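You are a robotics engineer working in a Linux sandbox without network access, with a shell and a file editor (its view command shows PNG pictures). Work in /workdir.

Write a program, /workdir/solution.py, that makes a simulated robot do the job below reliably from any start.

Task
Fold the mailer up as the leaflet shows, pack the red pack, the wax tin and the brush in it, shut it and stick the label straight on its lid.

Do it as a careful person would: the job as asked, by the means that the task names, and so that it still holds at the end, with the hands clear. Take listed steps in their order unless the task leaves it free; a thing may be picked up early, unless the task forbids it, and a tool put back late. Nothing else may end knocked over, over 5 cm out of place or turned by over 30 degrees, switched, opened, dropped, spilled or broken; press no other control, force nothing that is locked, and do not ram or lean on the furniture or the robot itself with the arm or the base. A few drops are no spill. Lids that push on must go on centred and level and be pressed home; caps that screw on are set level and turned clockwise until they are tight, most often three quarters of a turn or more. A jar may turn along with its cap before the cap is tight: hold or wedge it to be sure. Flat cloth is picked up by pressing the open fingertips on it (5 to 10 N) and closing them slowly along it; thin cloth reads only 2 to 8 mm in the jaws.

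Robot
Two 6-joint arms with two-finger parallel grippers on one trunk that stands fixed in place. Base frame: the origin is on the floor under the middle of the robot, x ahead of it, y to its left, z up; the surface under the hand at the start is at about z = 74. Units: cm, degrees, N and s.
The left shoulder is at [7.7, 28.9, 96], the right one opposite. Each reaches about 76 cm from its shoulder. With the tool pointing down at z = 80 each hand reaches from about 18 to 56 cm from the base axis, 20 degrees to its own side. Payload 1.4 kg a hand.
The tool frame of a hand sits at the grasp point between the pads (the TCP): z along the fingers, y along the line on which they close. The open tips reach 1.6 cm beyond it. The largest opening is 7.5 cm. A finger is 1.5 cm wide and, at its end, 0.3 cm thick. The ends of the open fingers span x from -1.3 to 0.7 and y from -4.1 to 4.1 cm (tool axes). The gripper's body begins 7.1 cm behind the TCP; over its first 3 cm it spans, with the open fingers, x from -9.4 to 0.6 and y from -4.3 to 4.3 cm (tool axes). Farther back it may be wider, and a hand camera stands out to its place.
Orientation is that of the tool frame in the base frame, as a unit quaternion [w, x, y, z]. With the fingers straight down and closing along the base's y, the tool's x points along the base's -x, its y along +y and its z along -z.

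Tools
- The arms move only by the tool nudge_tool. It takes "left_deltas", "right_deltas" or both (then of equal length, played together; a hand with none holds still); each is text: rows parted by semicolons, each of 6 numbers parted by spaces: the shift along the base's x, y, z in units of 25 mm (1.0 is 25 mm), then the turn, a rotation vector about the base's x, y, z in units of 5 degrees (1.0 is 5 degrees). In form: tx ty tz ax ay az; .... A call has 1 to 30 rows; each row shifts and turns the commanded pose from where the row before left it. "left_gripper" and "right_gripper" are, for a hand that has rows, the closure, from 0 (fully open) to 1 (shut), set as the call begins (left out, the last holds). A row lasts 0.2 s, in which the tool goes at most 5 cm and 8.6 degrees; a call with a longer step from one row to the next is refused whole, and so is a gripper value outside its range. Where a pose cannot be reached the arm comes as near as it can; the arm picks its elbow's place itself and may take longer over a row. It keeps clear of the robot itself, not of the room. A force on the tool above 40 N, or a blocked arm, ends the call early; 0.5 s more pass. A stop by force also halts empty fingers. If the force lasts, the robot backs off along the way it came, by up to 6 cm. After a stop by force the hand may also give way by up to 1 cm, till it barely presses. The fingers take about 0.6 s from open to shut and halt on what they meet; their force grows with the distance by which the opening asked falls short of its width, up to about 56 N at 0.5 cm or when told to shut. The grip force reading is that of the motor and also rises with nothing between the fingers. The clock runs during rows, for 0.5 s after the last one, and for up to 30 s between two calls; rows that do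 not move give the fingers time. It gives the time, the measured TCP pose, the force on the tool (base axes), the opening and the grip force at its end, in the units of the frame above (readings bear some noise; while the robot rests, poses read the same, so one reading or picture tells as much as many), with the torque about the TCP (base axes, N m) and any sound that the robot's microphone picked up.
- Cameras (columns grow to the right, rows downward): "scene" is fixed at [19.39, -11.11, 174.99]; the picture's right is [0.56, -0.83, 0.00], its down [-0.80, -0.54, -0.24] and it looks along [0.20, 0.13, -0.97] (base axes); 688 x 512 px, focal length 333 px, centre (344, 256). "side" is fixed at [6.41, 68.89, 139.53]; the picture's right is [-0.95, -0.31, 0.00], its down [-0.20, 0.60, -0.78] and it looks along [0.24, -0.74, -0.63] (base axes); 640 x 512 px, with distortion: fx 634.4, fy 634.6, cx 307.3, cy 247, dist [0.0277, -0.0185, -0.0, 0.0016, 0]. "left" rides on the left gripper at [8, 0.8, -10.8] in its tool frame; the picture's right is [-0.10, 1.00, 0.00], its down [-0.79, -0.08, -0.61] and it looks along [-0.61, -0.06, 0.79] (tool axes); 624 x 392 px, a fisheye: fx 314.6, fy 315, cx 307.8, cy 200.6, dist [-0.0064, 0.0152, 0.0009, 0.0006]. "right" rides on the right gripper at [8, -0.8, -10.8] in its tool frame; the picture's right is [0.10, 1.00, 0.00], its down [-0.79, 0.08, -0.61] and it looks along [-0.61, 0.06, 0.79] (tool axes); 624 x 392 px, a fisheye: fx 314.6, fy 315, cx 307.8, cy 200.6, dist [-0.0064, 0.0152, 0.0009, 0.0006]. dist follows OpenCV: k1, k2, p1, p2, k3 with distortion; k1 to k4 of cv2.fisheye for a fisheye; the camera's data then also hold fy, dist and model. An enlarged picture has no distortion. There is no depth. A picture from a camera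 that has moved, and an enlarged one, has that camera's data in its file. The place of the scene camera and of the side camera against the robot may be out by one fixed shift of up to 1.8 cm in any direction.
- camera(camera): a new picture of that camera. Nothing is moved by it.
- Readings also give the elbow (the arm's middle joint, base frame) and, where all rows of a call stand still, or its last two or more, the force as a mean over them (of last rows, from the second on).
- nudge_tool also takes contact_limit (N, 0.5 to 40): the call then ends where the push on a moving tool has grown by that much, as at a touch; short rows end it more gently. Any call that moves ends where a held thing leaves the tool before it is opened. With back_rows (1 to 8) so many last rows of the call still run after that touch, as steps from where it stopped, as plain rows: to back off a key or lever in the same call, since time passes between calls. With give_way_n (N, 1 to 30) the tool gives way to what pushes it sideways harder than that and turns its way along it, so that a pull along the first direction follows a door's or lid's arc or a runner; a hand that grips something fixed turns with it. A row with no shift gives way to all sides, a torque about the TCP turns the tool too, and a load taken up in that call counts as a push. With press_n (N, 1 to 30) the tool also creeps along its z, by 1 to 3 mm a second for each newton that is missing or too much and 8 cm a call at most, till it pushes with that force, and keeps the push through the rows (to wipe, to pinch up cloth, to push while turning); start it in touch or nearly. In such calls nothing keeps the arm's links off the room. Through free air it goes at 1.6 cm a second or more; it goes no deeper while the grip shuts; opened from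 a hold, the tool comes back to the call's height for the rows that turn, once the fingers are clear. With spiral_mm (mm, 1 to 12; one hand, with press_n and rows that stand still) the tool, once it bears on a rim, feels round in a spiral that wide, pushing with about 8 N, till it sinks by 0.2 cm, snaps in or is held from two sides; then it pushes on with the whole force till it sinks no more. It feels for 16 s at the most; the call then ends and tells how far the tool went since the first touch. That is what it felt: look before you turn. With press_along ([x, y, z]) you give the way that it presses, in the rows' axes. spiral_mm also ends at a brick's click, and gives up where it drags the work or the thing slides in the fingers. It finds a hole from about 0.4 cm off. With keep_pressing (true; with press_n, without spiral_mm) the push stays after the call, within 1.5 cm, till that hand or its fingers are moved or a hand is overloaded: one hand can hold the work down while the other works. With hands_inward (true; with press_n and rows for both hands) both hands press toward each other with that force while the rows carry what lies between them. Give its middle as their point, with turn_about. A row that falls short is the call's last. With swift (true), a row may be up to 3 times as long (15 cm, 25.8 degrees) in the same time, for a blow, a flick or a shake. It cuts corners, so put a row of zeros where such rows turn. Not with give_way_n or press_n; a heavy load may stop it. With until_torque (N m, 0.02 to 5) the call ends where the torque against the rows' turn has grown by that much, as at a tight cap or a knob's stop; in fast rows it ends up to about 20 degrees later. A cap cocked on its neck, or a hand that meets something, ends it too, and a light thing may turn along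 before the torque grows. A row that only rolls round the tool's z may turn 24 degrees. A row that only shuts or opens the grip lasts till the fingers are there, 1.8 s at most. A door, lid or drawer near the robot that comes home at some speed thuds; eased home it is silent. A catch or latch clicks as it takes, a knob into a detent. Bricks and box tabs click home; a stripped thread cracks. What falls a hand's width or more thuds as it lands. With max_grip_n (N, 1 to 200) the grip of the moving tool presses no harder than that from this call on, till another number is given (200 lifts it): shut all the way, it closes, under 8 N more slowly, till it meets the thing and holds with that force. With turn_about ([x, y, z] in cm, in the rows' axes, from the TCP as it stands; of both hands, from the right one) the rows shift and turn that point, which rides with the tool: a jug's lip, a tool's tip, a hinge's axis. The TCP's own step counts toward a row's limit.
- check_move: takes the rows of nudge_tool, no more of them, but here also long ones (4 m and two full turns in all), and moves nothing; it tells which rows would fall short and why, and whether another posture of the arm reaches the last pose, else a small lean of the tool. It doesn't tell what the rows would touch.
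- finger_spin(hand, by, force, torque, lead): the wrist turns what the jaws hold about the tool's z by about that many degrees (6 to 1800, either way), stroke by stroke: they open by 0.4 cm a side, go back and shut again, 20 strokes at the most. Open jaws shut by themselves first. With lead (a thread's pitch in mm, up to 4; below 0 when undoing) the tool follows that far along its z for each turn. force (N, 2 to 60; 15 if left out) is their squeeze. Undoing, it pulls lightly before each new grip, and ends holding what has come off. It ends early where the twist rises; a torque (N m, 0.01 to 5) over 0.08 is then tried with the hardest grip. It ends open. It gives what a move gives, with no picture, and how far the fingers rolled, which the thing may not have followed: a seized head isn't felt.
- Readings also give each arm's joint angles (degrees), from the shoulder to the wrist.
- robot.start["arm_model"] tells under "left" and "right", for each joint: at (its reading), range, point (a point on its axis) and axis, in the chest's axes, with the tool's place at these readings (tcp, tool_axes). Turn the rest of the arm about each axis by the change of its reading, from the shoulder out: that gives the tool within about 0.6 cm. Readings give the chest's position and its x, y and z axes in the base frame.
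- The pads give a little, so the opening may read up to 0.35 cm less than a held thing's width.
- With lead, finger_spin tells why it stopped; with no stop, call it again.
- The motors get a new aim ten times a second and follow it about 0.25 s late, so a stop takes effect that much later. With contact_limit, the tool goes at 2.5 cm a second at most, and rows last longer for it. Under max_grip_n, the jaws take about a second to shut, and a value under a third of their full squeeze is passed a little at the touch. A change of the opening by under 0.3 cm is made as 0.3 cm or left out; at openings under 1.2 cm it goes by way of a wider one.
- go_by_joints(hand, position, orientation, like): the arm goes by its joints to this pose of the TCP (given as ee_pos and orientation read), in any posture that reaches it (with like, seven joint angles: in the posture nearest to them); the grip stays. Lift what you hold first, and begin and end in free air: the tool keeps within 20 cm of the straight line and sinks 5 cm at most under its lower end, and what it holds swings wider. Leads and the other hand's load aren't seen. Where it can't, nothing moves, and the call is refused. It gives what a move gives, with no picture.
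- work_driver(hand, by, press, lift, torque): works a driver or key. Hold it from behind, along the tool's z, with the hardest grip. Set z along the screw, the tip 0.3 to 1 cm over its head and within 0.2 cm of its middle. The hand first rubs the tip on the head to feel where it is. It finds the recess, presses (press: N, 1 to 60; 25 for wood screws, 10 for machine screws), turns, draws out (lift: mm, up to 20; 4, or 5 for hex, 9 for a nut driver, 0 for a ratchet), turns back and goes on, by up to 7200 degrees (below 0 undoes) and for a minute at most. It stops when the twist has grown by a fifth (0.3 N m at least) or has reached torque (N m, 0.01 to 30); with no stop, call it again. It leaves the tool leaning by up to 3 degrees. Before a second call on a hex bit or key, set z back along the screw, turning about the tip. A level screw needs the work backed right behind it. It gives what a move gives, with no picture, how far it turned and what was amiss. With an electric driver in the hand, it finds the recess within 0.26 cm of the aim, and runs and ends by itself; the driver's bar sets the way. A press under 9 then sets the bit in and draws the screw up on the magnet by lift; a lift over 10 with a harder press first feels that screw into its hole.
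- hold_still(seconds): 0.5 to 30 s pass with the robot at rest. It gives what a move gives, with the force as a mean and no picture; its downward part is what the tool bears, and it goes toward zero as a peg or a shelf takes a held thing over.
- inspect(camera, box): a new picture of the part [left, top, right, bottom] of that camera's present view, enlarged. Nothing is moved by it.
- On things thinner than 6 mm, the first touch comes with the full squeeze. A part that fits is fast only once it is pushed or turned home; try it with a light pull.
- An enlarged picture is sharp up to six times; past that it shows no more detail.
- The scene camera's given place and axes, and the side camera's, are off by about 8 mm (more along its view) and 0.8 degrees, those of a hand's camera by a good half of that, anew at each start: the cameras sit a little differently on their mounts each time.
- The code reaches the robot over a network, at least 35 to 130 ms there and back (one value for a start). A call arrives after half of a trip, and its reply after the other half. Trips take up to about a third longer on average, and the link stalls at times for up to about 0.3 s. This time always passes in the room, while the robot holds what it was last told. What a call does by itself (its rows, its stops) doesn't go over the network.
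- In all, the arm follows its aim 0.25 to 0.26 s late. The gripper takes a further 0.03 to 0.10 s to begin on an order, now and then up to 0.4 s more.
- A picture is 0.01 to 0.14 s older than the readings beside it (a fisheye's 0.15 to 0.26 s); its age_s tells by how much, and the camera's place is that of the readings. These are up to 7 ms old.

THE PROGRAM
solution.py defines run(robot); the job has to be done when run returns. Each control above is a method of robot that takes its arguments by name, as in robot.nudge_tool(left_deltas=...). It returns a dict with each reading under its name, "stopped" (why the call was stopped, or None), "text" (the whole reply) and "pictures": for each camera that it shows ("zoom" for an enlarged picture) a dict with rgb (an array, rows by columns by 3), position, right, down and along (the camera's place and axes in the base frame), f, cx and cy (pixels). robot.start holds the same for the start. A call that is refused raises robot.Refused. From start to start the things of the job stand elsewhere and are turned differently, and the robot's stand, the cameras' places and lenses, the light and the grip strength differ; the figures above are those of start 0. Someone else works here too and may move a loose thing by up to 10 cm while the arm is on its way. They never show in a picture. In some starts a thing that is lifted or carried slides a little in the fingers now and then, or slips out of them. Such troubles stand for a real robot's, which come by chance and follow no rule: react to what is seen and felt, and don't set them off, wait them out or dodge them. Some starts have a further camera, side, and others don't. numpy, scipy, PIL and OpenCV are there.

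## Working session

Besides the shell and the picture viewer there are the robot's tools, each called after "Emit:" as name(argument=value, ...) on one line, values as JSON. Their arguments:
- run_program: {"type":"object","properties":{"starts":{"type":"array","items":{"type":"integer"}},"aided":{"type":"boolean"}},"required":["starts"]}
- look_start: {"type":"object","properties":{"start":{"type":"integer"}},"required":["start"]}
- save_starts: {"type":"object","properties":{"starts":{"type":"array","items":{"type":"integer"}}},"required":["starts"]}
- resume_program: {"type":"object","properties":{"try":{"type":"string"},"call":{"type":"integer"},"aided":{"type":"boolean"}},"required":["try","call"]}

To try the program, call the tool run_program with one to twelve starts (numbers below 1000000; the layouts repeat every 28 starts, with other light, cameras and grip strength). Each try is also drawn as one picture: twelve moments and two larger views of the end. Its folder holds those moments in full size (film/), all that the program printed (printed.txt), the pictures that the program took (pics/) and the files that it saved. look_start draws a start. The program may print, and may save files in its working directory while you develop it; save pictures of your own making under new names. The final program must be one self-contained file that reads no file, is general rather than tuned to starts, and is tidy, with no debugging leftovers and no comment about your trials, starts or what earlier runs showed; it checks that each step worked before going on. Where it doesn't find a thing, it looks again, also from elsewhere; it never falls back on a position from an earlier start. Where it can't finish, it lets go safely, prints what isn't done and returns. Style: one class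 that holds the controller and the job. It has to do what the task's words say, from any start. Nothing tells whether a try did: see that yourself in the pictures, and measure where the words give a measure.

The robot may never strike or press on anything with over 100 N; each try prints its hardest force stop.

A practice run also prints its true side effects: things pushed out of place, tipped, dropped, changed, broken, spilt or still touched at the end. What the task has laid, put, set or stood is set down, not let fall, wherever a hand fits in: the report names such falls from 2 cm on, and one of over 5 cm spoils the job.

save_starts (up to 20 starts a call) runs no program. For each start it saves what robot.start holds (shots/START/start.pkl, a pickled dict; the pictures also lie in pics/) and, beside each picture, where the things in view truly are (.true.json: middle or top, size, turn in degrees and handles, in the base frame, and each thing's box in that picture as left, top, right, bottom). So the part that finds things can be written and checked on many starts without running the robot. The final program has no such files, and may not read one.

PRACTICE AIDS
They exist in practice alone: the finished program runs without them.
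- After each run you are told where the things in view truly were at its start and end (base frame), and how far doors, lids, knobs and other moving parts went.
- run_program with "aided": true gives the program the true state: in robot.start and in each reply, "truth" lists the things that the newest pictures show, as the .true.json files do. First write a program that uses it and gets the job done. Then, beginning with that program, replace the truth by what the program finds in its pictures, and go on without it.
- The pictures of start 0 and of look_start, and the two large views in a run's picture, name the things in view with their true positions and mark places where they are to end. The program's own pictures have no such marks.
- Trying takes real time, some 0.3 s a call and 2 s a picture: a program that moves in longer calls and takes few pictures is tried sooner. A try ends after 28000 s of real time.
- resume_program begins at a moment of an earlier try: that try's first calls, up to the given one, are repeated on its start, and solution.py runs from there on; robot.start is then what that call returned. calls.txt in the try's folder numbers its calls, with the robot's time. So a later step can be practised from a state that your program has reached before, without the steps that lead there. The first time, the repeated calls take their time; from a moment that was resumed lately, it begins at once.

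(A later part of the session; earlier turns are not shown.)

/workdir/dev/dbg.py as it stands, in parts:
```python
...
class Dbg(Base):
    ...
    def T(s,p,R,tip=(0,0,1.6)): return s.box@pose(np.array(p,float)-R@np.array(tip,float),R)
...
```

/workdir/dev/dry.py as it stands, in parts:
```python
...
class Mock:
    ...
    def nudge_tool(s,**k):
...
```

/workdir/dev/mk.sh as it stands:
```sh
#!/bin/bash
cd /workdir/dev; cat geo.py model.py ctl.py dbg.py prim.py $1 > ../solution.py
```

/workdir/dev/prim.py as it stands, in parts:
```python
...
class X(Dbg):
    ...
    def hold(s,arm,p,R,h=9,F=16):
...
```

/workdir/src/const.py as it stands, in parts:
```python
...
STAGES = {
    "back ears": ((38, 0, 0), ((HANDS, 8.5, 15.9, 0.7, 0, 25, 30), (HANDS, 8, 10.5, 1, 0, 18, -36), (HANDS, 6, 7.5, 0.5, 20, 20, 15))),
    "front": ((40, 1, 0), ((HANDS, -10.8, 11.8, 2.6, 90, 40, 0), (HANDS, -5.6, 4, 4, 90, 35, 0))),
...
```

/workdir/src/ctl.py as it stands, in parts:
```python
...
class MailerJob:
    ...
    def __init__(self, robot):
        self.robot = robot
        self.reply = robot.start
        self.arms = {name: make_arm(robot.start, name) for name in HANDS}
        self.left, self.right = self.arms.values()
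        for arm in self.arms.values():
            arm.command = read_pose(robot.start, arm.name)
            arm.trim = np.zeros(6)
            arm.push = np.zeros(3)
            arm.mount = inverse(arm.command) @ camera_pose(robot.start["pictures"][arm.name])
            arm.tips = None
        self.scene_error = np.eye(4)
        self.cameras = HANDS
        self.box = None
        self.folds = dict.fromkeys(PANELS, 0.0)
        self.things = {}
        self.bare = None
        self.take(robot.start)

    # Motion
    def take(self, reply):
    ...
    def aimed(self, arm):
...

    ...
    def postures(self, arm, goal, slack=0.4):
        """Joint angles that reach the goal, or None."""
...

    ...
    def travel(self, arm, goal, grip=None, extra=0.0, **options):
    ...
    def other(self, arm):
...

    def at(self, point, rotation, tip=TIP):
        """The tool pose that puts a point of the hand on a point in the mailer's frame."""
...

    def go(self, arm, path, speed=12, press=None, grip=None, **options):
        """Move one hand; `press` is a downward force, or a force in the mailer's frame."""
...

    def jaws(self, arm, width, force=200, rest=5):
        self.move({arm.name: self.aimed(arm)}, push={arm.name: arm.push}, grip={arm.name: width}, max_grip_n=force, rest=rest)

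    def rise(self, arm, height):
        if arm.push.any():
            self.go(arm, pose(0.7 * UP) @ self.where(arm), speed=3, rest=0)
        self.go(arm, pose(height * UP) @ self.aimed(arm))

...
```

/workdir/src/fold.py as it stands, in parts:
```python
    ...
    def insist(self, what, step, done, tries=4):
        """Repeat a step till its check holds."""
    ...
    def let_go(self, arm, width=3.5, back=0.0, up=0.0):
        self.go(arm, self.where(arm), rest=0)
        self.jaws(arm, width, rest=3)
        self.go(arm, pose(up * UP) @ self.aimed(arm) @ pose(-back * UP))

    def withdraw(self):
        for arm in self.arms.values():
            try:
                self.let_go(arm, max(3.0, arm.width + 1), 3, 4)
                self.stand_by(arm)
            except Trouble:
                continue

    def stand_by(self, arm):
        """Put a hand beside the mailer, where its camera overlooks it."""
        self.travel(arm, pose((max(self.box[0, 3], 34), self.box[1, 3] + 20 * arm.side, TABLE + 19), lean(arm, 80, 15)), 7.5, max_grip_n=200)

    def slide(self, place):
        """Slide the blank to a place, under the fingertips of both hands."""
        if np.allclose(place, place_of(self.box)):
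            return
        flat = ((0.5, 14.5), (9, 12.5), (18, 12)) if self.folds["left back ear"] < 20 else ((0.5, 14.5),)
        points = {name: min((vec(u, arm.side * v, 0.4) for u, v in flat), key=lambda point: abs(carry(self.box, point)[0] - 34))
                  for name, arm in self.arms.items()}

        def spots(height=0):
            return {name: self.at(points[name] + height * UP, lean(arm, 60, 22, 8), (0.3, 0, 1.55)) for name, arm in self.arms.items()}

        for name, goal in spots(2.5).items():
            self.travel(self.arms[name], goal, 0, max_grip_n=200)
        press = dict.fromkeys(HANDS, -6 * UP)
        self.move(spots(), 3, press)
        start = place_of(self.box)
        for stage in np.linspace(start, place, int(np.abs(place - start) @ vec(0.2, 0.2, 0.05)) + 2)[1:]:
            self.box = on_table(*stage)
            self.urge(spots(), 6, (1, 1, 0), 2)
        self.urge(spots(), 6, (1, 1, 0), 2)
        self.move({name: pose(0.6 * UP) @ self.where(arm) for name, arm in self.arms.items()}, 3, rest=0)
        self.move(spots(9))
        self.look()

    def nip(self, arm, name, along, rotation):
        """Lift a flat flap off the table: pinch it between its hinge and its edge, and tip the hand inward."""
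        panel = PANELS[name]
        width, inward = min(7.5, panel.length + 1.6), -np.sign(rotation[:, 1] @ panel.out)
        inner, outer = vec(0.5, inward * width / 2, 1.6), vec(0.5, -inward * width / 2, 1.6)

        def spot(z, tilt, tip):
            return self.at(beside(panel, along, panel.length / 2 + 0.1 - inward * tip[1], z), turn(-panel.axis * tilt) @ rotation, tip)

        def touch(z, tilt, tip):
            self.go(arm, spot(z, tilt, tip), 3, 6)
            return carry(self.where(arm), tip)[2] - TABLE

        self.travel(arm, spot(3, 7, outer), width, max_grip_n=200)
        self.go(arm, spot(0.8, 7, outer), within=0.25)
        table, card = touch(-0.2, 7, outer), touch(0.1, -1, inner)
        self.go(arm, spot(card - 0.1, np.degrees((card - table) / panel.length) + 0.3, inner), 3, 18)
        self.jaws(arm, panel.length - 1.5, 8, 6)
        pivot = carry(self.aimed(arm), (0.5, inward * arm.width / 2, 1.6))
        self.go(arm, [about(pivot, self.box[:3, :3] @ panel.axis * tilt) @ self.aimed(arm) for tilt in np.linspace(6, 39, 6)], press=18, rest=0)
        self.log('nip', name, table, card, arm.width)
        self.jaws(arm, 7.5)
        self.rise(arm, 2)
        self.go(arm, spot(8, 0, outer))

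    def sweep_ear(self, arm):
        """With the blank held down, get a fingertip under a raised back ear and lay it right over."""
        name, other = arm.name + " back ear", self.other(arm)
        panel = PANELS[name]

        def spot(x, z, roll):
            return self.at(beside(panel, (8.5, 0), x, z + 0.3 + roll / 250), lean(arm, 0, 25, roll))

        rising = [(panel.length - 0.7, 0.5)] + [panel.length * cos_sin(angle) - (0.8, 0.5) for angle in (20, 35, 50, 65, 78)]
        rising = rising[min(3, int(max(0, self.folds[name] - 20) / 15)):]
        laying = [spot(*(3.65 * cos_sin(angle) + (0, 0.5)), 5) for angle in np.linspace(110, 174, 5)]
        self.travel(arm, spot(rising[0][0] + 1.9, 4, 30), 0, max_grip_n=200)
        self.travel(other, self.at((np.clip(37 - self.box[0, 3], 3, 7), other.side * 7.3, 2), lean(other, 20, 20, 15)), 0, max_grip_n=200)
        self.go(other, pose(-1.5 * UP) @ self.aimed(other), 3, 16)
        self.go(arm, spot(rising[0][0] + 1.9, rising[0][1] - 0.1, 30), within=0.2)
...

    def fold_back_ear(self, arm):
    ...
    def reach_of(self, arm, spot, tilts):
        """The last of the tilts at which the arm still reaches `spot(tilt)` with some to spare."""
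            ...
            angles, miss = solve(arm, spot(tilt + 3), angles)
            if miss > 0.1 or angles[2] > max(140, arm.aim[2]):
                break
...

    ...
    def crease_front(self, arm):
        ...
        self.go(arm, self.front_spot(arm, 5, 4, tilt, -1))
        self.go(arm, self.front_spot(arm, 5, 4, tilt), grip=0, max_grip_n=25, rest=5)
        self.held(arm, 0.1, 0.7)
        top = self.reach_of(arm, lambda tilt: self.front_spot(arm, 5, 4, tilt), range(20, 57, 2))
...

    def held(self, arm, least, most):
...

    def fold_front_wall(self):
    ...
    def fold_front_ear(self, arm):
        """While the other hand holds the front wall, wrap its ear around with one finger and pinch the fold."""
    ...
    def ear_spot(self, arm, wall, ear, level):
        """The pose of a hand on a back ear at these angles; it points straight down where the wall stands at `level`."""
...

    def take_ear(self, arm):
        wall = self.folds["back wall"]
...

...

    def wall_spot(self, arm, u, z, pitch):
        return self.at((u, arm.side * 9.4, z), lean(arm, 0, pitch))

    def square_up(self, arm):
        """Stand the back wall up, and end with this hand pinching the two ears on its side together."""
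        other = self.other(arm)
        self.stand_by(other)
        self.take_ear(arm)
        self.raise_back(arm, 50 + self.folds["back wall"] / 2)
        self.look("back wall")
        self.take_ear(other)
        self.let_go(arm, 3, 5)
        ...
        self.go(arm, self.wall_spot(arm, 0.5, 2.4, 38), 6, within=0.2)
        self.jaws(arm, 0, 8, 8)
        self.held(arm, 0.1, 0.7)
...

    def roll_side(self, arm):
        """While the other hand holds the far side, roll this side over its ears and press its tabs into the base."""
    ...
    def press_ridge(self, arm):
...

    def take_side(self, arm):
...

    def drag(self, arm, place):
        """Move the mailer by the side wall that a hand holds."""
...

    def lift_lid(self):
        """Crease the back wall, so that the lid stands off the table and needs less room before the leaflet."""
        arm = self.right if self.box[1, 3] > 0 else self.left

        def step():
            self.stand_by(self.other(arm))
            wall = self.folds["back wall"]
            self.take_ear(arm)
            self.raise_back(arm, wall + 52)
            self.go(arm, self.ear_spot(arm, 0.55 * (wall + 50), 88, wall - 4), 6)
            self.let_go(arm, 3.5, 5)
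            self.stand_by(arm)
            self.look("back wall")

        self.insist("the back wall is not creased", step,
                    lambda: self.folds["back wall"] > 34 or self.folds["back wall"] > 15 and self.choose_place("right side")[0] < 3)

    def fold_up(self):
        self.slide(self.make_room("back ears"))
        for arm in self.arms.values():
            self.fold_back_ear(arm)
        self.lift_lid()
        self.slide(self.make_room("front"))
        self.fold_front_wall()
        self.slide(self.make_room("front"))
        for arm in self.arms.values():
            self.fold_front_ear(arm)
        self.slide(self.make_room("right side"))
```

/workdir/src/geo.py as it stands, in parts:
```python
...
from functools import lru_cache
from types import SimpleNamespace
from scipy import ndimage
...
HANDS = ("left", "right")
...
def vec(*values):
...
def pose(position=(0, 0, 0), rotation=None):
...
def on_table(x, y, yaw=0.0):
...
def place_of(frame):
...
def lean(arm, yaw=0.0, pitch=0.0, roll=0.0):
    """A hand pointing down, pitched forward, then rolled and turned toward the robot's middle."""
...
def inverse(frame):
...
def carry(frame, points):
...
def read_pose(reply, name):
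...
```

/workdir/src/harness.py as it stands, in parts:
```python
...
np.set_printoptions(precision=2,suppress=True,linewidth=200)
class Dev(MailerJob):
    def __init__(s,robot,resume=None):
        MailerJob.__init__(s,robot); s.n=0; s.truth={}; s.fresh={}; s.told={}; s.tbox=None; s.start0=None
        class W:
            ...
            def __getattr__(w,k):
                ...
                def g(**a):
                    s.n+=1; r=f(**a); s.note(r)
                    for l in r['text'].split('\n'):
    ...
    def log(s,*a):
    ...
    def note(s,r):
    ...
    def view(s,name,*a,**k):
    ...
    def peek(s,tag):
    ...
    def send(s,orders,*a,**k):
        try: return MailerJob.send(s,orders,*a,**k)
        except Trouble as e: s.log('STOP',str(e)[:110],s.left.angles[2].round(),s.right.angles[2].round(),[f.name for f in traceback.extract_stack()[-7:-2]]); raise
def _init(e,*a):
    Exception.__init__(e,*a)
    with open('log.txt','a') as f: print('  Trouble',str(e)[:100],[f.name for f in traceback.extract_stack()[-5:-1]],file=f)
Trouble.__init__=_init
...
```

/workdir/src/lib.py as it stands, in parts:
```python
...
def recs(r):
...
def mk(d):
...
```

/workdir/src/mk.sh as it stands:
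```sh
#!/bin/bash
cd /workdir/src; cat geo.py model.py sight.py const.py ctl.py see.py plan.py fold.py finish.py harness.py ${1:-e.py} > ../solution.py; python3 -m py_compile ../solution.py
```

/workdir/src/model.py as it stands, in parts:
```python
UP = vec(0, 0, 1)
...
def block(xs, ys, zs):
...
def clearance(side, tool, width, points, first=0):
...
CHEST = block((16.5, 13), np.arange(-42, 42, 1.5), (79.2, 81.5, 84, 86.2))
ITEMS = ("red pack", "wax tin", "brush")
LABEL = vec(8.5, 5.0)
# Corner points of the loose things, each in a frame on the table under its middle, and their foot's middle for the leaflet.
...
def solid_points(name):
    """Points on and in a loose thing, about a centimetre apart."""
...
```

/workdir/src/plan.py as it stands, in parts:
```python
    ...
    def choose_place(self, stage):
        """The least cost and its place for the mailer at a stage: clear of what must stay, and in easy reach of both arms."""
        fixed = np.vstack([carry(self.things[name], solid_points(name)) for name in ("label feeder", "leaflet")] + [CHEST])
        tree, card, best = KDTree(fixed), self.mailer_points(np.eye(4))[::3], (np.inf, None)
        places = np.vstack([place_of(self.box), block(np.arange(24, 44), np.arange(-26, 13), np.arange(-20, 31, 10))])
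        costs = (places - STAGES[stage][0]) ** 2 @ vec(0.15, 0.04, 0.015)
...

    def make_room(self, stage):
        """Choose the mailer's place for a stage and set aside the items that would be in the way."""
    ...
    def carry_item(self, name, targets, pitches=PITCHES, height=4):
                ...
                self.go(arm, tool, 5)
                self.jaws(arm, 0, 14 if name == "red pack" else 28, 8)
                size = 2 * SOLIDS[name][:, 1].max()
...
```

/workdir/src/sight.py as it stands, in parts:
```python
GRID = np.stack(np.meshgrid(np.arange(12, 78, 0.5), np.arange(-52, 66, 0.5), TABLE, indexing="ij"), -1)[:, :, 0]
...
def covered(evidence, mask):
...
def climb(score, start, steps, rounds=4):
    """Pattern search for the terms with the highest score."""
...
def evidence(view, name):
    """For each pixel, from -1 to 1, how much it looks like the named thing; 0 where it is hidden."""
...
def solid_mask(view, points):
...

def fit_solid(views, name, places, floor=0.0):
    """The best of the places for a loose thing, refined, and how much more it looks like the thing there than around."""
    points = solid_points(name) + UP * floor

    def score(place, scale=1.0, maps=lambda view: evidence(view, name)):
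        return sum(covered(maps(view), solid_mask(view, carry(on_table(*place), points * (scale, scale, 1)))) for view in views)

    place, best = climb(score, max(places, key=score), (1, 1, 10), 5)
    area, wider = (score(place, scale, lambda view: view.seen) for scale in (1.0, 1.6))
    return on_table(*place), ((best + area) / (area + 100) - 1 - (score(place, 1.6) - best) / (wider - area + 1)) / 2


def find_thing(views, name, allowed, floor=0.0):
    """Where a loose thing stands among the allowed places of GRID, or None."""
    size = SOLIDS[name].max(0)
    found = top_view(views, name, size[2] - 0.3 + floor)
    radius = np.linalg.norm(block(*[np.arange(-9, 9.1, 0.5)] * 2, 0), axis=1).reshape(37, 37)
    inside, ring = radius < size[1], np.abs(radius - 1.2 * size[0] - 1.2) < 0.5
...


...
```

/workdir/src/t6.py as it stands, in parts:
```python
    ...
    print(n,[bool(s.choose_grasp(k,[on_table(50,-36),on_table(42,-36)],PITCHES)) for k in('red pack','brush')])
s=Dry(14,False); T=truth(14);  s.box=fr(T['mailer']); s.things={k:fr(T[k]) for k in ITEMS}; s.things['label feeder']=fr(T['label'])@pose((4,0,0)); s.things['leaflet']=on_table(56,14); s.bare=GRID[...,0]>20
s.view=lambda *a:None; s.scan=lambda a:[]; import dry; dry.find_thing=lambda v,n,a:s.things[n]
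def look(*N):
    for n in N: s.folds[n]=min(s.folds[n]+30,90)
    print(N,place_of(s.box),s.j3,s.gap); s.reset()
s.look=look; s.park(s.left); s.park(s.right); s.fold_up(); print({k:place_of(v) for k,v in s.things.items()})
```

```bash
cd /workdir/src; python3 - <<'E'
t=open('ctl.py').read()
a=t.index('    def jaws('); b=t.index('    def rise(')
t=t[:a]+'''    def jaws(self, arm, width, force=200):
        """Set the opening; under a force limit the fingers are slow, so wait till they stand."""
        for rest in (4, 5, 4, 4):
            before = arm.width
            self.move({arm.name: self.aimed(arm)}, push={arm.name: arm.push}, grip={arm.name: width}, max_grip_n=force, rest=rest)
            if force == 200 or arm.width < width + 0.35 or before - arm.width < 0.9:
                break

'''+t[b:]
open('ctl.py','w').write(t)
t=open('fold.py').read()
t=t.replace("self.jaws(arm, width, rest=3)","self.jaws(arm, width)").replace("panel.length - 1.5, 8, 6)","panel.length - 1.5, 8)").replace("self.jaws(arm, 0, 8, 8)","self.jaws(arm, 0, 8)")
t=t.replace("grip=0, max_grip_n=25, rest=5)\n","grip=2)\n        self.jaws(arm, 0, 25)\n")
t=t.replace("np.degrees((card - table) / panel.length) + 0.3, inner)","np.degrees((card - table) / panel.length) + next(self.nip_tilts), inner)")
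t=t.replace("self.at((np.clip(37 - self.box[0, 3], 3, 7), other.side * 7.3, 2), lean(other, 20, 20, 15))","self.at((2.5, other.side * 8, 2), lean(other, 50, 26, 8))")
a=t.index('    def withdraw'); b=t.index('    def stand_by')
t=t[:a]+'''    def withdraw(self):
        for move in (lambda arm: self.let_go(arm, max(3.0, arm.width + 1), 2, 4), self.stand_by):
            for arm in self.arms.values():
                try:
                    move(arm)
                except Trouble:
                    self.take(self.robot.nudge_tool(**{arm.name + "_deltas": ";".join(["0 %.1f 0.6 0 0 0" % (0.2 * arm.side)] * 3)}))
                    arm.command, arm.aim = read_pose(self.reply, arm.name), arm.angles.copy()

'''+t[b:]
t=t.replace('''        if np.allclose(place, place_of(self.box)):
            return
''','')
a=t.index('    def take_ear'); b=t.index('    def wall_spot')
t=t[:a]+'''    def take_ear(self, arm, pitch):
        """Take a back ear as a handle, at this pitch or the least that can be reached; gives the `level` of the hold."""
        for level in self.folds["back wall"] - np.arange(pitch, 25, 3):
            spot = self.ear_spot(arm, self.folds["back wall"], np.clip(self.folds[arm.name + " back ear"], 80, 94), level)
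            if self.postures(arm, pose(4 * UP) @ spot, 0.1) is not None:
                break
        self.travel(arm, pose(4 * UP) @ spot, 4, max_grip_n=200, within=0.25)
        self.go(arm, spot, 6)
        self.jaws(arm, 0)
        self.log('level', level)
        self.held(arm, 0.1, 0.7)
        return level

    def turn_back(self, arm, angle, level):
        self.go(arm, [self.ear_spot(arm, stage, 88, level) for stage in np.linspace(self.folds["back wall"], angle, 8)[1:]], 4, 4)
        self.folds["back wall"] = angle - 2

'''+t[b:]
a=t.index('        self.stand_by(other)\n        self.take_ear(arm)'); b=t.index('        self.look("back wall")\n        self.travel(arm, self.wall_spot(arm, -1.5')
t=t[:a]+'''        self.stand_by(arm)
        self.turn_back(other, 93, self.take_ear(other, self.folds["back wall"] - 45))
'''+t[b:]
a=t.index('    def lift_lid')
t=t[:a]+'''    def lift_lid(self):
        """Crease the back wall, so that the lid stands off the table and needs less room before the leaflet."""
        arm = self.left if self.box[1, 3] > 0 else self.right

        def step():
            self.stand_by(self.other(arm))
            level = self.take_ear(arm, -26)
            top = min(85, level + np.interp(self.box[0, 3], (27, 31), (46, 56)))
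            self.turn_back(arm, top, level)
            self.peek('top')
            self.turn_back(arm, 0.65 * top, level)
            self.let_go(arm, 3.5, 2, 4)
            self.stand_by(arm)
            self.look("back wall")

        self.insist("the back wall is not creased", step, lambda: self.folds["back wall"] > 32)

    def arrange(self, stage):
        for _ in range(3):
            place = self.make_room(stage)
            if np.allclose(place, place_of(self.box)):
                break
            self.slide(place)

    def fold_up(self):
        self.arrange("back ears")
        for arm in self.arms.values():
            self.fold_back_ear(arm)
        self.lift_lid()
        self.arrange("front")
        self.fold_front_wall()
        self.arrange("front")
        for arm in self.arms.values():
            self.fold_front_ear(arm)
        self.arrange("right side")
        self.square_up(self.left)
        self.roll_side(self.right)
        self.let_go(self.left, 3.5, 3, 5)
        self.look()
        self.press_ridge(self.right)
        self.stand_by(self.left)
        self.look()
        place = self.make_room("left side")
        self.take_side(self.right)
        self.drag(self.right, place)
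        self.look()
        self.roll_side(self.left)
        self.let_go(self.right, 3.5, 3, 5)
        self.stand_by(self.right)
        self.look()
        self.press_ridge(self.left)
        self.stand_by(self.left)
        self.look()
'''
open('fold.py','w').write(t)
t=open('plan.py').read().replace("else 28, 8)","else 28)")
t=t.replace('''carry(self.things[name], solid_points(name)) for name in ("label feeder", "leaflet")] + [CHEST])''','''carry(self.things["label feeder"], solid_points("label feeder")), CHEST]
                          + [carry(self.things["leaflet"], solid_points("leaflet") + (0, side, 0)) for side in (-20, 20)])''').replace("np.arange(24, 44)","np.arange(27, 44)")
open('plan.py','w').write(t)
t=open('const.py').read().replace('"back ears": ((38, 0, 0)','"back ears": ((32, 0, 0)').replace("(HANDS, 6, 7.5, 0.5, 20, 20, 15)","(HANDS, 2.5, 8, 0.5, 50, 26, 8)"); open('const.py','w').write(t)
t=open('geo.py').read().replace("from types","from itertools import cycle\nfrom types"); open('geo.py','w').write(t)
t=open('ctl.py').read().replace("        self.bare = None\n","        self.bare = None\n        self.nip_tilts = cycle((1.5, 2.5, 0.7, 3.5))\n"); open('ctl.py','w').write(t)
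t=open('model.py').read().replace("LABEL = vec(8.5, 5.0)","LABEL = block((-4.25, 4.25), (-2.5, 2.5), 0)\nLABEL_SEAT = pose((-4.05, 0, 7.5))"); open('model.py','w').write(t)
t=open('sight.py').read()
a=t.index('def fit_solid'); b=t.index('def find_thing')
t=t[:a]+'''def fit_solid(views, name, places, floor=0.0):
    """The best of the places for a loose thing, refined, and how much more it looks like the thing there than around."""
    body, label = solid_points(name) + UP * floor, carry(LABEL_SEAT, LABEL)

    def total(place, points, kind=None):
        return sum(covered(evidence(view, kind) if kind else view.seen, solid_mask(view, carry(on_table(*place), points))) for view in views)

    def score(place):
        return total(place, body, name) + (3 * total(place, label, "label") if name == "label feeder" else 0)

    place, best = climb(score, max(places, key=score), (1, 1, 10), 5)
    wider = body * (1.6, 1.6, 1)
    around = (total(place, wider, name) - total(place, body, name)) / (total(place, wider) - total(place, body) + 1)
    return on_table(*place), ((best - 100) / (total(place, body) + 100) - around) / 2


'''+t[b:]
open('sight.py','w').write(t)
t=open('harness.py').read()
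t=t.replace("s.n+=1; r=f(**a); s.note(r)","s.n+=1; t=time.time(); r=f(**a); TM[k]=round(TM.get(k,0)+time.time()-t,1); s.note(r)").replace("class Dev","TM={}\nclass Dev")
t=t.replace("        except Trouble as e: s.log('STOP',str(e)[:110],","        except Trouble as e: s.log('STOP',").replace("[f.name for f in traceback.extract_stack()[-5:-1]]","traceback.extract_stack()[-3].name")
t+="    print(TM,round(time.process_time()))\n"
open('harness.py','w').write(t)
E
./mk.sh; cat > t2.py <<'E'
from lib import *
for s in sys.argv[1:]:
    R=recs(s); k=[i for i,r in enumerate(R) if r['things']][0]; V=[mk(r) for r in R[k-11:k]]; d=V[-1].d; T=d['truth']['label']
    f=find_thing(V,'label feeder',(GRID[...,0]>22)*(GRID[...,1]>d['box'][1,3]+8)); print(s,place_of(inverse(d['G']@on_table(*T['centre'][:2],T['yaw']+90))@f@LABEL_SEAT))
E
python3 t2.py 95_0 95_1 95_6 95_14 95_18 95_19 & sed -i 's/^for n in (0,1.*/for n in ():/; s/on_table(56,14)/on_table(61.5,14,-11)/' t6.py;  python3 t6.py | cut -c1-70 | tail -32; wait
```

```text
95_0 [-0.27 -0.03  1.26]
95_1 [-0.03 -0.07 -1.14]
95_6 [ 0.16 -0.13  1.54]
95_14 [-0.24 -0.41  0.68]
95_18 [-0.18  0.07  1.98]
95_19 [-0.18 -0.17 -0.02]
() [29.  6.  0.] 142.57093967024863 2.372907467223186
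('left back ear',) [29.  6.  0.] 130.740871884581 4.782702446508334
('left back ear',) [29.  6.  0.] 143.39811314924864 3.4568195971248343
('left back ear',) [29.  6.  0.] 142.87808433802616 3.4568195971248343
('right back ear',) [29.  6.  0.] 129.06596149243975 4.503848618081307
('right back ear',) [29.  6.  0.] 141.59593288794457 3.448711587272424
('right back ear',) [29.  6.  0.] 142.7055694746727 3.1723695282208553
('back wall',) [29.  6.  0.] 162.82726653580647 -1.0445393776428389
() [42.  1.  0.] 142.52531849271776 4.42141295412183
('front wall',) [42.  1.  0.] 122.0062498675843 6.544088367812874
('front wall',) [42.  1.  0.] 118.95684900571193 8.319289376551051
('front wall',) [42.  1.  0.] 136.1788916993158 7.0047611983183256
('front wall', 'left front ear') [42.  1.  0.] 141.0011196884109 7.148
('front wall', 'left front ear') [42.  1.  0.] 141.0011196884109 7.148
('front wall', 'left front ear') [42.  1.  0.] 141.0011196884109 7.148
('front wall', 'right front ear') [42.  1.  0.] 140.26396534536548 7.3
('front wall', 'right front ear') [42.  1.  0.] 140.26396534536548 7.3
('front wall', 'right front ear') [42.  1.  0.] 140.26396534536548 7.3Traceback (most recent call last):
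  File "/workdir/src/t6.py", line 12, in <module>
    s.look=look; s.park(s.left); s.park(s.right); s.fold_up(); print({k:place_of(v) for k,v in s.things.items()})
                                                  ~~~~~~~~~^^
  File "<string>", line 1443, in fold_up
  File "<string>", line 1337, in square_up
  File "<string>", line 1319, in take_ear
UnboundLocalError: cannot access local variable 'spot' where it is not associated with a value
```

```bash
cd /workdir/src; python3 - <<'E'
t=open('fold.py').read()
t=t.replace("np.arange(pitch, 25, 3)","pitch - np.arange(0, 40, 3)").replace("angles[2] > max(140, arm.aim[2]):","angles[2] > max(152, arm.aim[2]) or clearance(arm.side, spot(tilt), 1, CHEST) < 2:")
t=t.replace("arm = self.left if self.box[1, 3] > 0 else self.right","arm = self.right if self.box[1, 3] > 0 else self.left")
t=t.replace("top = min(85, level + np.interp(self.box[0, 3], (27, 31), (46, 56)))","top = self.reach_of(arm, lambda angle: self.ear_spot(arm, angle, 88, level), np.linspace(level + 10, min(85, level + 56), 16))")
open('fold.py','w').write(t)
E
./mk.sh; sed -i 's/+30,90/+40,90/; s/print(N,place_of(s.box),s.j3,s.gap)/print(N,place_of(s.box),round(s.j3),round(s.gap,1),s.tops)/' t6.py; python3 t6.py | cut -c1-100 | uniq | tail -22
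```

```text
() [29.  6.  0.] 143 2.4 []
('left back ear',) [29.  6.  0.] 131 4.8 []
('left back ear',) [29.  6.  0.] 143 3.5 []
('right back ear',) [29.  6.  0.] 129 4.5 []
('right back ear',) [29.  6.  0.] 142 3.4 []
('back wall',) [29.  6.  0.] 130 2.2 [np.float64(45.333333333333336)]
() [42.  1.  0.] 143 4.4 []
('front wall',) [42.  1.  0.] 122 6.5 []
('front wall',) [42.  1.  0.] 117 8.8 [38]
('front wall', 'left front ear') [42.  1.  0.] 141 7.1 []
('front wall', 'right front ear') [42.  1.  0.] 140 7.4 []
('back wall',) [42.  1.  0.] 127 7.6 []
('back wall', 'front wall') [42.  1.  0.] 132 4.6 []
() [42.  1.  0.] 131 5.8 []
() [42.  1.  0.] 139 3.7 []
() [42.  1.  0.] 115 6.6 []
() [42.  1.  0.] 130 6.4 []
() [42.  1.  0.] 116 7.9 []
{'red pack': array([ 52.1, -19. , 106. ]), 'label feeder': array([35.45, 51.28, 33.  ]), 'leaflet': 
```

```bash
cd /workdir/src; python3 - <<'E'
t=open('fold.py').read()
t=t.replace('''            self.stand_by(self.other(arm))
            level =''','''            if not other.push.any():
                self.stand_by(arm)
                self.travel(other, self.at((0, other.side * 14.5, 3), lean(other, 70, 26, 0)), 0, max_grip_n=200)
                self.go(other, pose(-2.5 * UP) @ self.aimed(other), 3, 5)
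            level =''').replace("arm = self.right if self.box[1, 3] > 0 else self.left","arm, other = (self.right, self.left) if self.box[1, 3] > 0 else (self.left, self.right)")
t=t.replace('''self.folds["back wall"] > 32)
''','''self.folds["back wall"] > 34)
        self.rise(other, 9)
''')
open('fold.py','w').write(t)
E
./mk.sh; sed -i 's/Dry(14,False); T=truth(14)/Dry(8,False); T=truth(8)/; s/on_table(61.5,14,-11)/on_table(63,0,15)/' t6.py; python3 t6.py | cut -c1-100 | uniq | tail -16
```

```text
('right back ear',) [32. -2.  0.] 136 5.1 []
('right back ear',) [32. -2.  0.] 135 5.1 []
('back wall',) [32. -2.  0.] 142 2.3 [np.float64(60.66666666666667)]
() [41. -6.  0.] 142 6.5 []
('front wall',) [41. -6.  0.] 114 5.0 []
('front wall',) [41. -6.  0.] 111 7.4 [38]
('front wall', 'left front ear') [41. -6.  0.] 140 6.1 []
('front wall', 'right front ear') [41. -6.  0.] 143 6.6 []
('back wall',) [41. -6.  0.] 139 6.9 []
('back wall', 'front wall') [41. -6.  0.] 145 3.9 []
() [41. -6.  0.] 134 5.0 []
() [41. -6.  0.] 127 3.3 []
() [ 39. -13.   0.] 140 4.5 []
() [ 39. -13.   0.] 142 4.2 []
() [ 39. -13.   0.] 91 6.4 []
{'wax tin': array([ 25.7, -36.4, -46. ]), 'label feeder': array([37.  , 30.63, -1.  ]), 'leaflet': a
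```

Emit:
run_program(starts=[1,6,14,19], aided=true)

```text
start 1: the program ran to its end; ended at 474 s after 277 calls; force stops 2, the hardest at 51 N; side effects: none; picture: runs/096_start1/film.png
truly, at the start (base frame, cm): mailer middle [26.6, -4.7, 74.1], turned -121.0 degrees; red pack middle [24.3, -34.8, 74.8], turned -85.0 degrees; mailer inside top [27.0, -4.9, 74.3], turned -121.0 degrees; wax tin middle [34.0, -39.0, 74.8], turned -96.0 degrees; brush middle [49.6, -31.2, 74.9], turned 109.0 degrees; label middle [43.6, 18.7, 81.5], turned -90.0 degrees; mailer left outer wall middle [33.3, 6.5, 74.1], turned to -0.0 degrees (shut 90.0, open 0.0); mailer front wall middle [19.1, -0.2, 74.1], turned to 0.0 degrees (shut 90.0, open 0.0); mailer left front ear middle [25.3, 10.1, 74.1], turned to -0.0 degrees (shut 90.0, open 0.0); mailer left wall top middle [35.1, 9.5, 74.1], turned to 0.0 degrees (shut 90.0, open 0.0); mailer back wall middle [34.2, -9.2, 74.1], turned to -0.0 degrees (shut 90.0, open 0.0); mailer left back ear middle [40.2, 1.2, 74.1], turned to 0.0 degrees (shut 90.0, open 0.0); mailer right lid wing middle [36.0, -23.1, 74.1], turned to 0.0 degrees (shut 90.0, open 0.0); mailer left inner wall middle [36.8, 12.4, 74.1], turned to 0.0 degrees (shut 90.0, open 0.0); mailer right back ear middle [27.9, -19.4, 74.1], turned to 0.0 degrees (shut 90.0, open 0.0); mailer right front ear middle [13.0, -10.5, 74.1], turned to -0.0 degrees (shut 90.0, open 0.0)
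truly, at the end (base frame, cm): mailer middle [28.9, -1.2, 74.2], turned -92.0 degrees; red pack middle [24.3, -34.8, 74.8], turned -85.0 degrees; mailer inside top [29.3, -1.2, 74.3], turned -92.0 degrees; wax tin middle [34.0, -39.0, 74.8], turned -96.0 degrees; brush middle [49.6, -31.2, 74.9], turned 109.0 degrees; label middle [43.7, 18.7, 81.5], turned -90.0 degrees; mailer right inner wall middle [28.3, -21.1, 74.2], turned to 0.0 degrees (shut 90.0, open 0.0); mailer right wall top middle [28.4, -17.7, 74.2], turned to 0.1 degrees (shut 90.0, open 0.0); mailer left inner wall middle [29.5, 18.7, 74.2], turned to -0.0 degrees (shut 90.0, open 0.0); mailer left wall top middle [29.4, 15.3, 74.2], turned to 0.1 degrees (shut 90.0, open 0.0); mailer right outer wall middle [28.5, -14.2, 74.2], turned to -0.0 degrees (shut 90.0, open 0.0); mailer right back ear middle [37.2, -13.4, 74.2], turned to 0.0 degrees (shut 90.0, open 0.0); mailer left outer wall middle [29.3, 11.8, 74.2], turned to 0.0 degrees (shut 90.0, open 0.0); mailer left back ear middle [37.9, 10.6, 74.2], turned to 0.1 degrees (shut 90.0, open 0.0); label feeder middle [47.7, 18.7, 77.7], turned -90.0 degrees; mailer right lid wing middle [46.1, -12.7, 74.2], turned to 0.1 degrees (shut 90.0, open 0.0)
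truly, parts that move: mailer left outer wall turns from 90 (shut) to 0 (open) degrees: -0 at the start, -0 to -0 on the way, 0 at the end; mailer front wall turns from 90 (shut) to 0 (open) degrees: 0 at the start, 0 to 0 on the way, -0 at the end; mailer left front ear turns from 90 (shut) to 0 (open) degrees: -0 at the start, -0 to -0 on the way, 0 at the end; mailer left wall top turns from 90 (shut) to 0 (open) degrees: 0 at the start, 0 to 0.2 on the way, 0.1 at the end; mailer back wall turns from 90 (shut) to 0 (open) degrees: -0 at the start, -0 to -0 on the way, 0 at the end; mailer left back ear turns from 90 (shut) to 0 (open) degrees: 0 at the start, 0 to 0.6 on the way, 0.1 at the end; mailer right lid wing turns from 90 (shut) to 0 (open) degrees: 0 at the start, 0 to 0.1 on the way, 0.1 at the end; mailer left inner wall turns from 90 (shut) to 0 (open) degrees: 0 at the start, 0 to 0 on the way, -0 at the end
FAILED Trouble('the left back ear is not folded') [('go', 1601), ('fold_up', 1439), ('fold_back_ear', 1211), ('insist', 1113)]
{'nudge_tool': 622.8, 'camera': 54.3, 'inspect': 10.5} 40

start 6: the program ran to its end; ended at 1149 s after 662 calls; force stops 0; side effects: so mailer right inner is still touched; picture: runs/096_start6/film.png
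truly, at the start (base frame, cm): mailer middle [43.1, 3.5, 74.1], turned -115.0 degrees; red pack middle [37.4, -36.6, 74.8], turned -68.0 degrees; mailer inside top [43.4, 3.3, 74.3], turned -115.0 degrees; wax tin middle [61.2, -28.1, 74.8], turned -71.0 degrees; brush middle [52.3, -29.5, 74.9], turned -58.0 degrees; label middle [54.4, 32.4, 81.5], turned -73.0 degrees; mailer front wall middle [35.1, 7.2, 74.1], turned to 0.0 degrees (shut 90.0, open 0.0); mailer right inner wall middle [34.7, -14.6, 74.1], turned to 0.0 degrees (shut 90.0, open 0.0); mailer left front ear middle [40.2, 18.0, 74.1], turned to -0.0 degrees (shut 90.0, open 0.0); mailer right wall top middle [36.2, -11.5, 74.1], turned to 0.0 degrees (shut 90.0, open 0.0); mailer right front ear middle [30.2, -3.8, 74.1], turned to -0.0 degrees (shut 90.0, open 0.0); mailer right outer wall middle [37.6, -8.3, 74.1], turned to -0.0 degrees (shut 90.0, open 0.0); mailer left outer wall middle [48.5, 15.3, 74.1], turned to -0.0 degrees (shut 90.0, open 0.0); mailer right back ear middle [45.9, -11.0, 74.1], turned to 0.0 degrees (shut 90.0, open 0.0); mailer left wall top middle [50.0, 18.4, 74.1], turned to 0.0 degrees (shut 90.0, open 0.0); mailer back wall middle [51.1, -0.2, 74.1], turned to -0.0 degrees (shut 90.0, open 0.0)
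truly, at the end (base frame, cm): mailer middle [47.6, 6.0, 74.5], turned -74.0 degrees; red pack middle [52.4, -46.1, 74.8], turned -111.0 degrees; mailer inside top [48.0, 6.2, 74.6], turned -74.0 degrees; wax tin middle [61.2, -28.1, 74.8], turned -71.0 degrees; brush middle [52.3, -29.5, 74.9], turned -58.0 degrees; label middle [54.4, 32.4, 81.5], turned -73.0 degrees; mailer right inner wall middle [52.1, -10.0, 77.3], turned to 86.2 degrees (shut 90.0, open 0.0); mailer right wall top middle [52.0, -9.8, 74.2], turned to 10.9 degrees (shut 90.0, open 0.0); mailer right front ear middle [46.5, -4.7, 78.3], turned to 74.0 degrees (shut 90.0, open 0.0); mailer right outer wall middle [51.1, -6.5, 74.5], turned to -7.6 degrees (shut 90.0, open 0.0); mailer right back ear middle [56.4, -1.2, 78.6], turned to 89.9 degrees (shut 90.0, open 0.0); mailer right lid wing middle [65.1, -0.3, 82.0], turned to 0.3 degrees (shut 90.0, open 0.0); mailer front wall middle [41.5, 4.4, 77.5], turned to 77.9 degrees (shut 90.0, open 0.0); mailer left front ear middle [41.3, 14.2, 77.7], turned to 90.8 degrees (shut 90.0, open 0.0); mailer left back ear middle [51.3, 17.0, 78.0], turned to 90.5 degrees (shut 90.0, open 0.0); mailer back wall middle [55.5, 8.3, 76.4], turned to 37.3 degrees (shut 90.0, open 0.0)
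truly, parts that move: mailer front wall turns from 90 (shut) to 0 (open) degrees: 0 at the start, 0 to 135.4 on the way, 77.9 at the end; mailer right inner wall turns from 90 (shut) to 0 (open) degrees: 0 at the start, 0 to 123.1 on the way, 86.2 at the end; mailer left front ear turns from 90 (shut) to 0 (open) degrees: -0 at the start, -1.4 to 172 on the way, 90.8 at the end; mailer right wall top turns from 90 (shut) to 0 (open) degrees: 0 at the start, 0 to 67.1 on the way, 10.9 at the end; mailer right front ear turns from 90 (shut) to 0 (open) degrees: -0 at the start, -2.4 to 172 on the way, 74 at the end; mailer right outer wall turns from 90 (shut) to 0 (open) degrees: -0 at the start, -7.6 to 92.2 on the way, -7.6 at the end; mailer left outer wall turns from 90 (shut) to 0 (open) degrees: -0 at the start, -0 to 8.6 on the way, 0.4 at the end; mailer right back ear turns from 90 (shut) to 0 (open) degrees: 0 at the start, 0 to 169.5 on the way, 89.9 at the end
FAILED Trouble('the right hand does not hold what it should') [('go', 1601), ('fold_up', 1455), ('take_side', 1399), ('held', 1264)]
{'nudge_tool': 1784.5, 'camera': 125.0, 'inspect': 26.5, 'hold_still': 22.7} 58

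start 14: the program ran to its end; ended at 524 s after 274 calls; force stops 0; side effects: so mailer left side is still touched; picture: runs/096_start14/film.png
truly, at the start (base frame, cm): mailer middle [27.2, 16.4, 74.1], turned -111.0 degrees; red pack middle [52.1, -19.0, 74.8], turned 16.0 degrees; mailer inside top [27.6, 16.3, 74.3], turned -111.0 degrees; wax tin middle [34.4, -13.0, 74.8], turned -175.0 degrees; brush middle [42.8, -9.8, 74.9], turned -169.0 degrees; label middle [32.1, 49.1, 81.5], turned -57.0 degrees; mailer right back ear middle [31.1, 2.2, 74.1], turned to 0.0 degrees (shut 90.0, open 0.0); mailer right lid wing middle [39.7, 0.0, 74.1], turned to 0.0 degrees (shut 90.0, open 0.0); mailer right inner wall middle [20.2, -2.2, 74.1], turned to 0.0 degrees (shut 90.0, open 0.0); mailer right wall top middle [21.4, 1.0, 74.1], turned to 0.0 degrees (shut 90.0, open 0.0); mailer right outer wall middle [22.7, 4.3, 74.1], turned to -0.0 degrees (shut 90.0, open 0.0); mailer back wall middle [35.5, 13.3, 74.1], turned to -0.0 degrees (shut 90.0, open 0.0); mailer front wall middle [19.0, 19.5, 74.1], turned to 0.0 degrees (shut 90.0, open 0.0); mailer left outer wall middle [31.8, 28.6, 74.1], turned to -0.0 degrees (shut 90.0, open 0.0); mailer left back ear middle [39.5, 24.6, 74.1], turned to 0.0 degrees (shut 90.0, open 0.0); mailer left front ear middle [23.3, 30.7, 74.1], turned to -0.0 degrees (shut 90.0, open 0.0)
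truly, at the end (base frame, cm): mailer middle [28.4, 8.5, 74.2], turned -95.0 degrees; red pack middle [52.1, -19.0, 74.8], turned 16.0 degrees; mailer inside top [28.8, 8.5, 74.3], turned -95.0 degrees; wax tin middle [52.3, -36.0, 74.8], turned 145.0 degrees; brush middle [62.1, -36.0, 74.9], turned 83.0 degrees; label middle [32.1, 49.1, 81.5], turned -57.0 degrees; mailer left wall top middle [29.9, 25.0, 74.1], turned to 0.3 degrees (shut 90.0, open 0.0); mailer left outer wall middle [29.6, 21.5, 74.1], turned to -0.0 degrees (shut 90.0, open 0.0); mailer left inner wall middle [30.3, 28.4, 74.2], turned to -0.0 degrees (shut 90.0, open 0.0); mailer left front ear middle [20.9, 21.3, 74.2], turned to 0.4 degrees (shut 90.0, open 0.0); mailer left back ear middle [36.7, 17.1, 77.6], turned to 93.9 degrees (shut 90.0, open 0.0); mailer front wall middle [19.7, 9.4, 74.2], turned to 0.0 degrees (shut 90.0, open 0.0); mailer right back ear middle [34.9, -1.7, 77.6], turned to 87.0 degrees (shut 90.0, open 0.0); mailer back wall middle [36.9, 7.7, 75.4], turned to 23.1 degrees (shut 90.0, open 0.0); mailer right lid wing middle [43.8, -4.0, 78.8], turned to 0.1 degrees (shut 90.0, open 0.0); mailer left lid wing middle [45.9, 18.0, 78.8], turned to 0.1 degrees (shut 90.0, open 0.0)
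truly, parts that move: mailer right back ear turns from 90 (shut) to 0 (open) degrees: 0 at the start, 0 to 170.8 on the way, 87 at the end; mailer right lid wing turns from 90 (shut) to 0 (open) degrees: 0 at the start, 0 to 0.1 on the way, 0.1 at the end; mailer right inner wall turns from 90 (shut) to 0 (open) degrees: 0 at the start, 0 to 0 on the way, -0 at the end; mailer right wall top turns from 90 (shut) to 0 (open) degrees: 0 at the start, 0 to 0 on the way, -0 at the end; mailer right outer wall turns from 90 (shut) to 0 (open) degrees: -0 at the start, -0 to -0 on the way, 0 at the end; mailer back wall turns from 90 (shut) to 0 (open) degrees: -0 at the start, -0 to 59.9 on the way, 23.1 at the end; mailer front wall turns from 90 (shut) to 0 (open) degrees: 0 at the start, 0 to 0 on the way, 0 at the end; mailer left outer wall turns from 90 (shut) to 0 (open) degrees: -0 at the start, -0 to 0.1 on the way, -0 at the end
FAILED Trouble('the back wall is not creased') [('go', 1601), ('fold_up', 1440), ('lift_lid', 1426), ('insist', 1113)]
{'nudge_tool': 687.1, 'camera': 58.6, 'inspect': 8.7} 55

start 19: the program ran to its end; ended at 530 s after 265 calls; force stops 0; side effects: so mailer left side is still touched; picture: runs/096_start19/film.png
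truly, at the start (base frame, cm): mailer middle [30.0, 9.5, 74.1], turned -110.0 degrees; red pack middle [18.6, -20.8, 74.8], turned -38.0 degrees; mailer inside top [30.4, 9.4, 74.3], turned -110.0 degrees; wax tin middle [48.4, -14.6, 74.8], turned -97.0 degrees; brush middle [33.6, -24.1, 74.9], turned -30.0 degrees; label middle [26.1, 44.2, 81.5], turned -85.0 degrees; mailer left outer wall middle [34.5, 21.8, 74.1], turned to -0.0 degrees (shut 90.0, open 0.0); mailer left back ear middle [42.3, 17.8, 74.1], turned to 0.0 degrees (shut 90.0, open 0.0); mailer left wall top middle [35.7, 25.0, 74.1], turned to 0.0 degrees (shut 90.0, open 0.0); mailer right wall top middle [24.4, -6.0, 74.1], turned to 0.0 degrees (shut 90.0, open 0.0); mailer left inner wall middle [36.9, 28.2, 74.1], turned to 0.0 degrees (shut 90.0, open 0.0); mailer right inner wall middle [23.2, -9.2, 74.1], turned to 0.0 degrees (shut 90.0, open 0.0); mailer back wall middle [38.3, 6.5, 74.1], turned to -0.0 degrees (shut 90.0, open 0.0); mailer left front ear middle [26.0, 23.8, 74.1], turned to -0.0 degrees (shut 90.0, open 0.0); mailer right outer wall middle [25.6, -2.7, 74.1], turned to -0.0 degrees (shut 90.0, open 0.0); mailer right back ear middle [34.1, -4.7, 74.1], turned to 0.0 degrees (shut 90.0, open 0.0)
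truly, at the end (base frame, cm): mailer middle [30.3, 1.7, 74.2], turned -97.0 degrees; red pack middle [18.6, -20.8, 74.8], turned -38.0 degrees; mailer inside top [30.7, 1.7, 74.3], turned -97.0 degrees; wax tin middle [52.4, -45.7, 74.8], turned -124.0 degrees; brush middle [52.5, -36.2, 74.9], turned -100.0 degrees; label middle [26.1, 44.2, 81.5], turned -85.0 degrees; mailer left wall top middle [32.3, 18.1, 74.1], turned to 0.3 degrees (shut 90.0, open 0.0); mailer left outer wall middle [31.9, 14.6, 74.1], turned to -0.0 degrees (shut 90.0, open 0.0); mailer left inner wall middle [32.8, 21.5, 74.2], turned to -0.0 degrees (shut 90.0, open 0.0); mailer left front ear middle [23.2, 14.7, 74.2], turned to 0.8 degrees (shut 90.0, open 0.0); mailer left back ear middle [38.4, 10.1, 77.8], turned to 93.9 degrees (shut 90.0, open 0.0); mailer front wall middle [21.6, 2.8, 74.2], turned to 0.0 degrees (shut 90.0, open 0.0); mailer right back ear middle [36.1, -8.7, 77.8], turned to 87.2 degrees (shut 90.0, open 0.0); mailer right lid wing middle [44.8, -11.2, 79.9], turned to -0.6 degrees (shut 90.0, open 0.0); mailer left lid wing middle [47.5, 10.7, 79.9], turned to 0.1 degrees (shut 90.0, open 0.0); mailer back wall middle [38.6, 0.7, 75.7], turned to 29.5 degrees (shut 90.0, open 0.0)
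truly, parts that move: mailer left outer wall turns from 90 (shut) to 0 (open) degrees: -0 at the start, -0 to -0 on the way, -0 at the end; mailer left back ear turns from 90 (shut) to 0 (open) degrees: 0 at the start, 0 to 171.3 on the way, 93.9 at the end; mailer left wall top turns from 90 (shut) to 0 (open) degrees: 0 at the start, 0 to 0.3 on the way, 0.3 at the end; mailer right wall top turns from 90 (shut) to 0 (open) degrees: 0 at the start, 0 to 0 on the way, -0 at the end; mailer left inner wall turns from 90 (shut) to 0 (open) degrees: 0 at the start, 0 to 0 on the way, -0 at the end; mailer right inner wall turns from 90 (shut) to 0 (open) degrees: 0 at the start, 0 to 0 on the way, -0 at the end; mailer back wall turns from 90 (shut) to 0 (open) degrees: -0 at the start, -0 to 67 on the way, 29.5 at the end; mailer left front ear turns from 90 (shut) to 0 (open) degrees: -0 at the start, -0 to 0.9 on the way, 0.8 at the end
FAILED Trouble('the back wall is not creased') [('go', 1601), ('fold_up', 1440), ('lift_lid', 1426), ('insist', 1113)]
{'nudge_tool': 686.4, 'camera': 67.4, 'inspect': 10.3} 62
```

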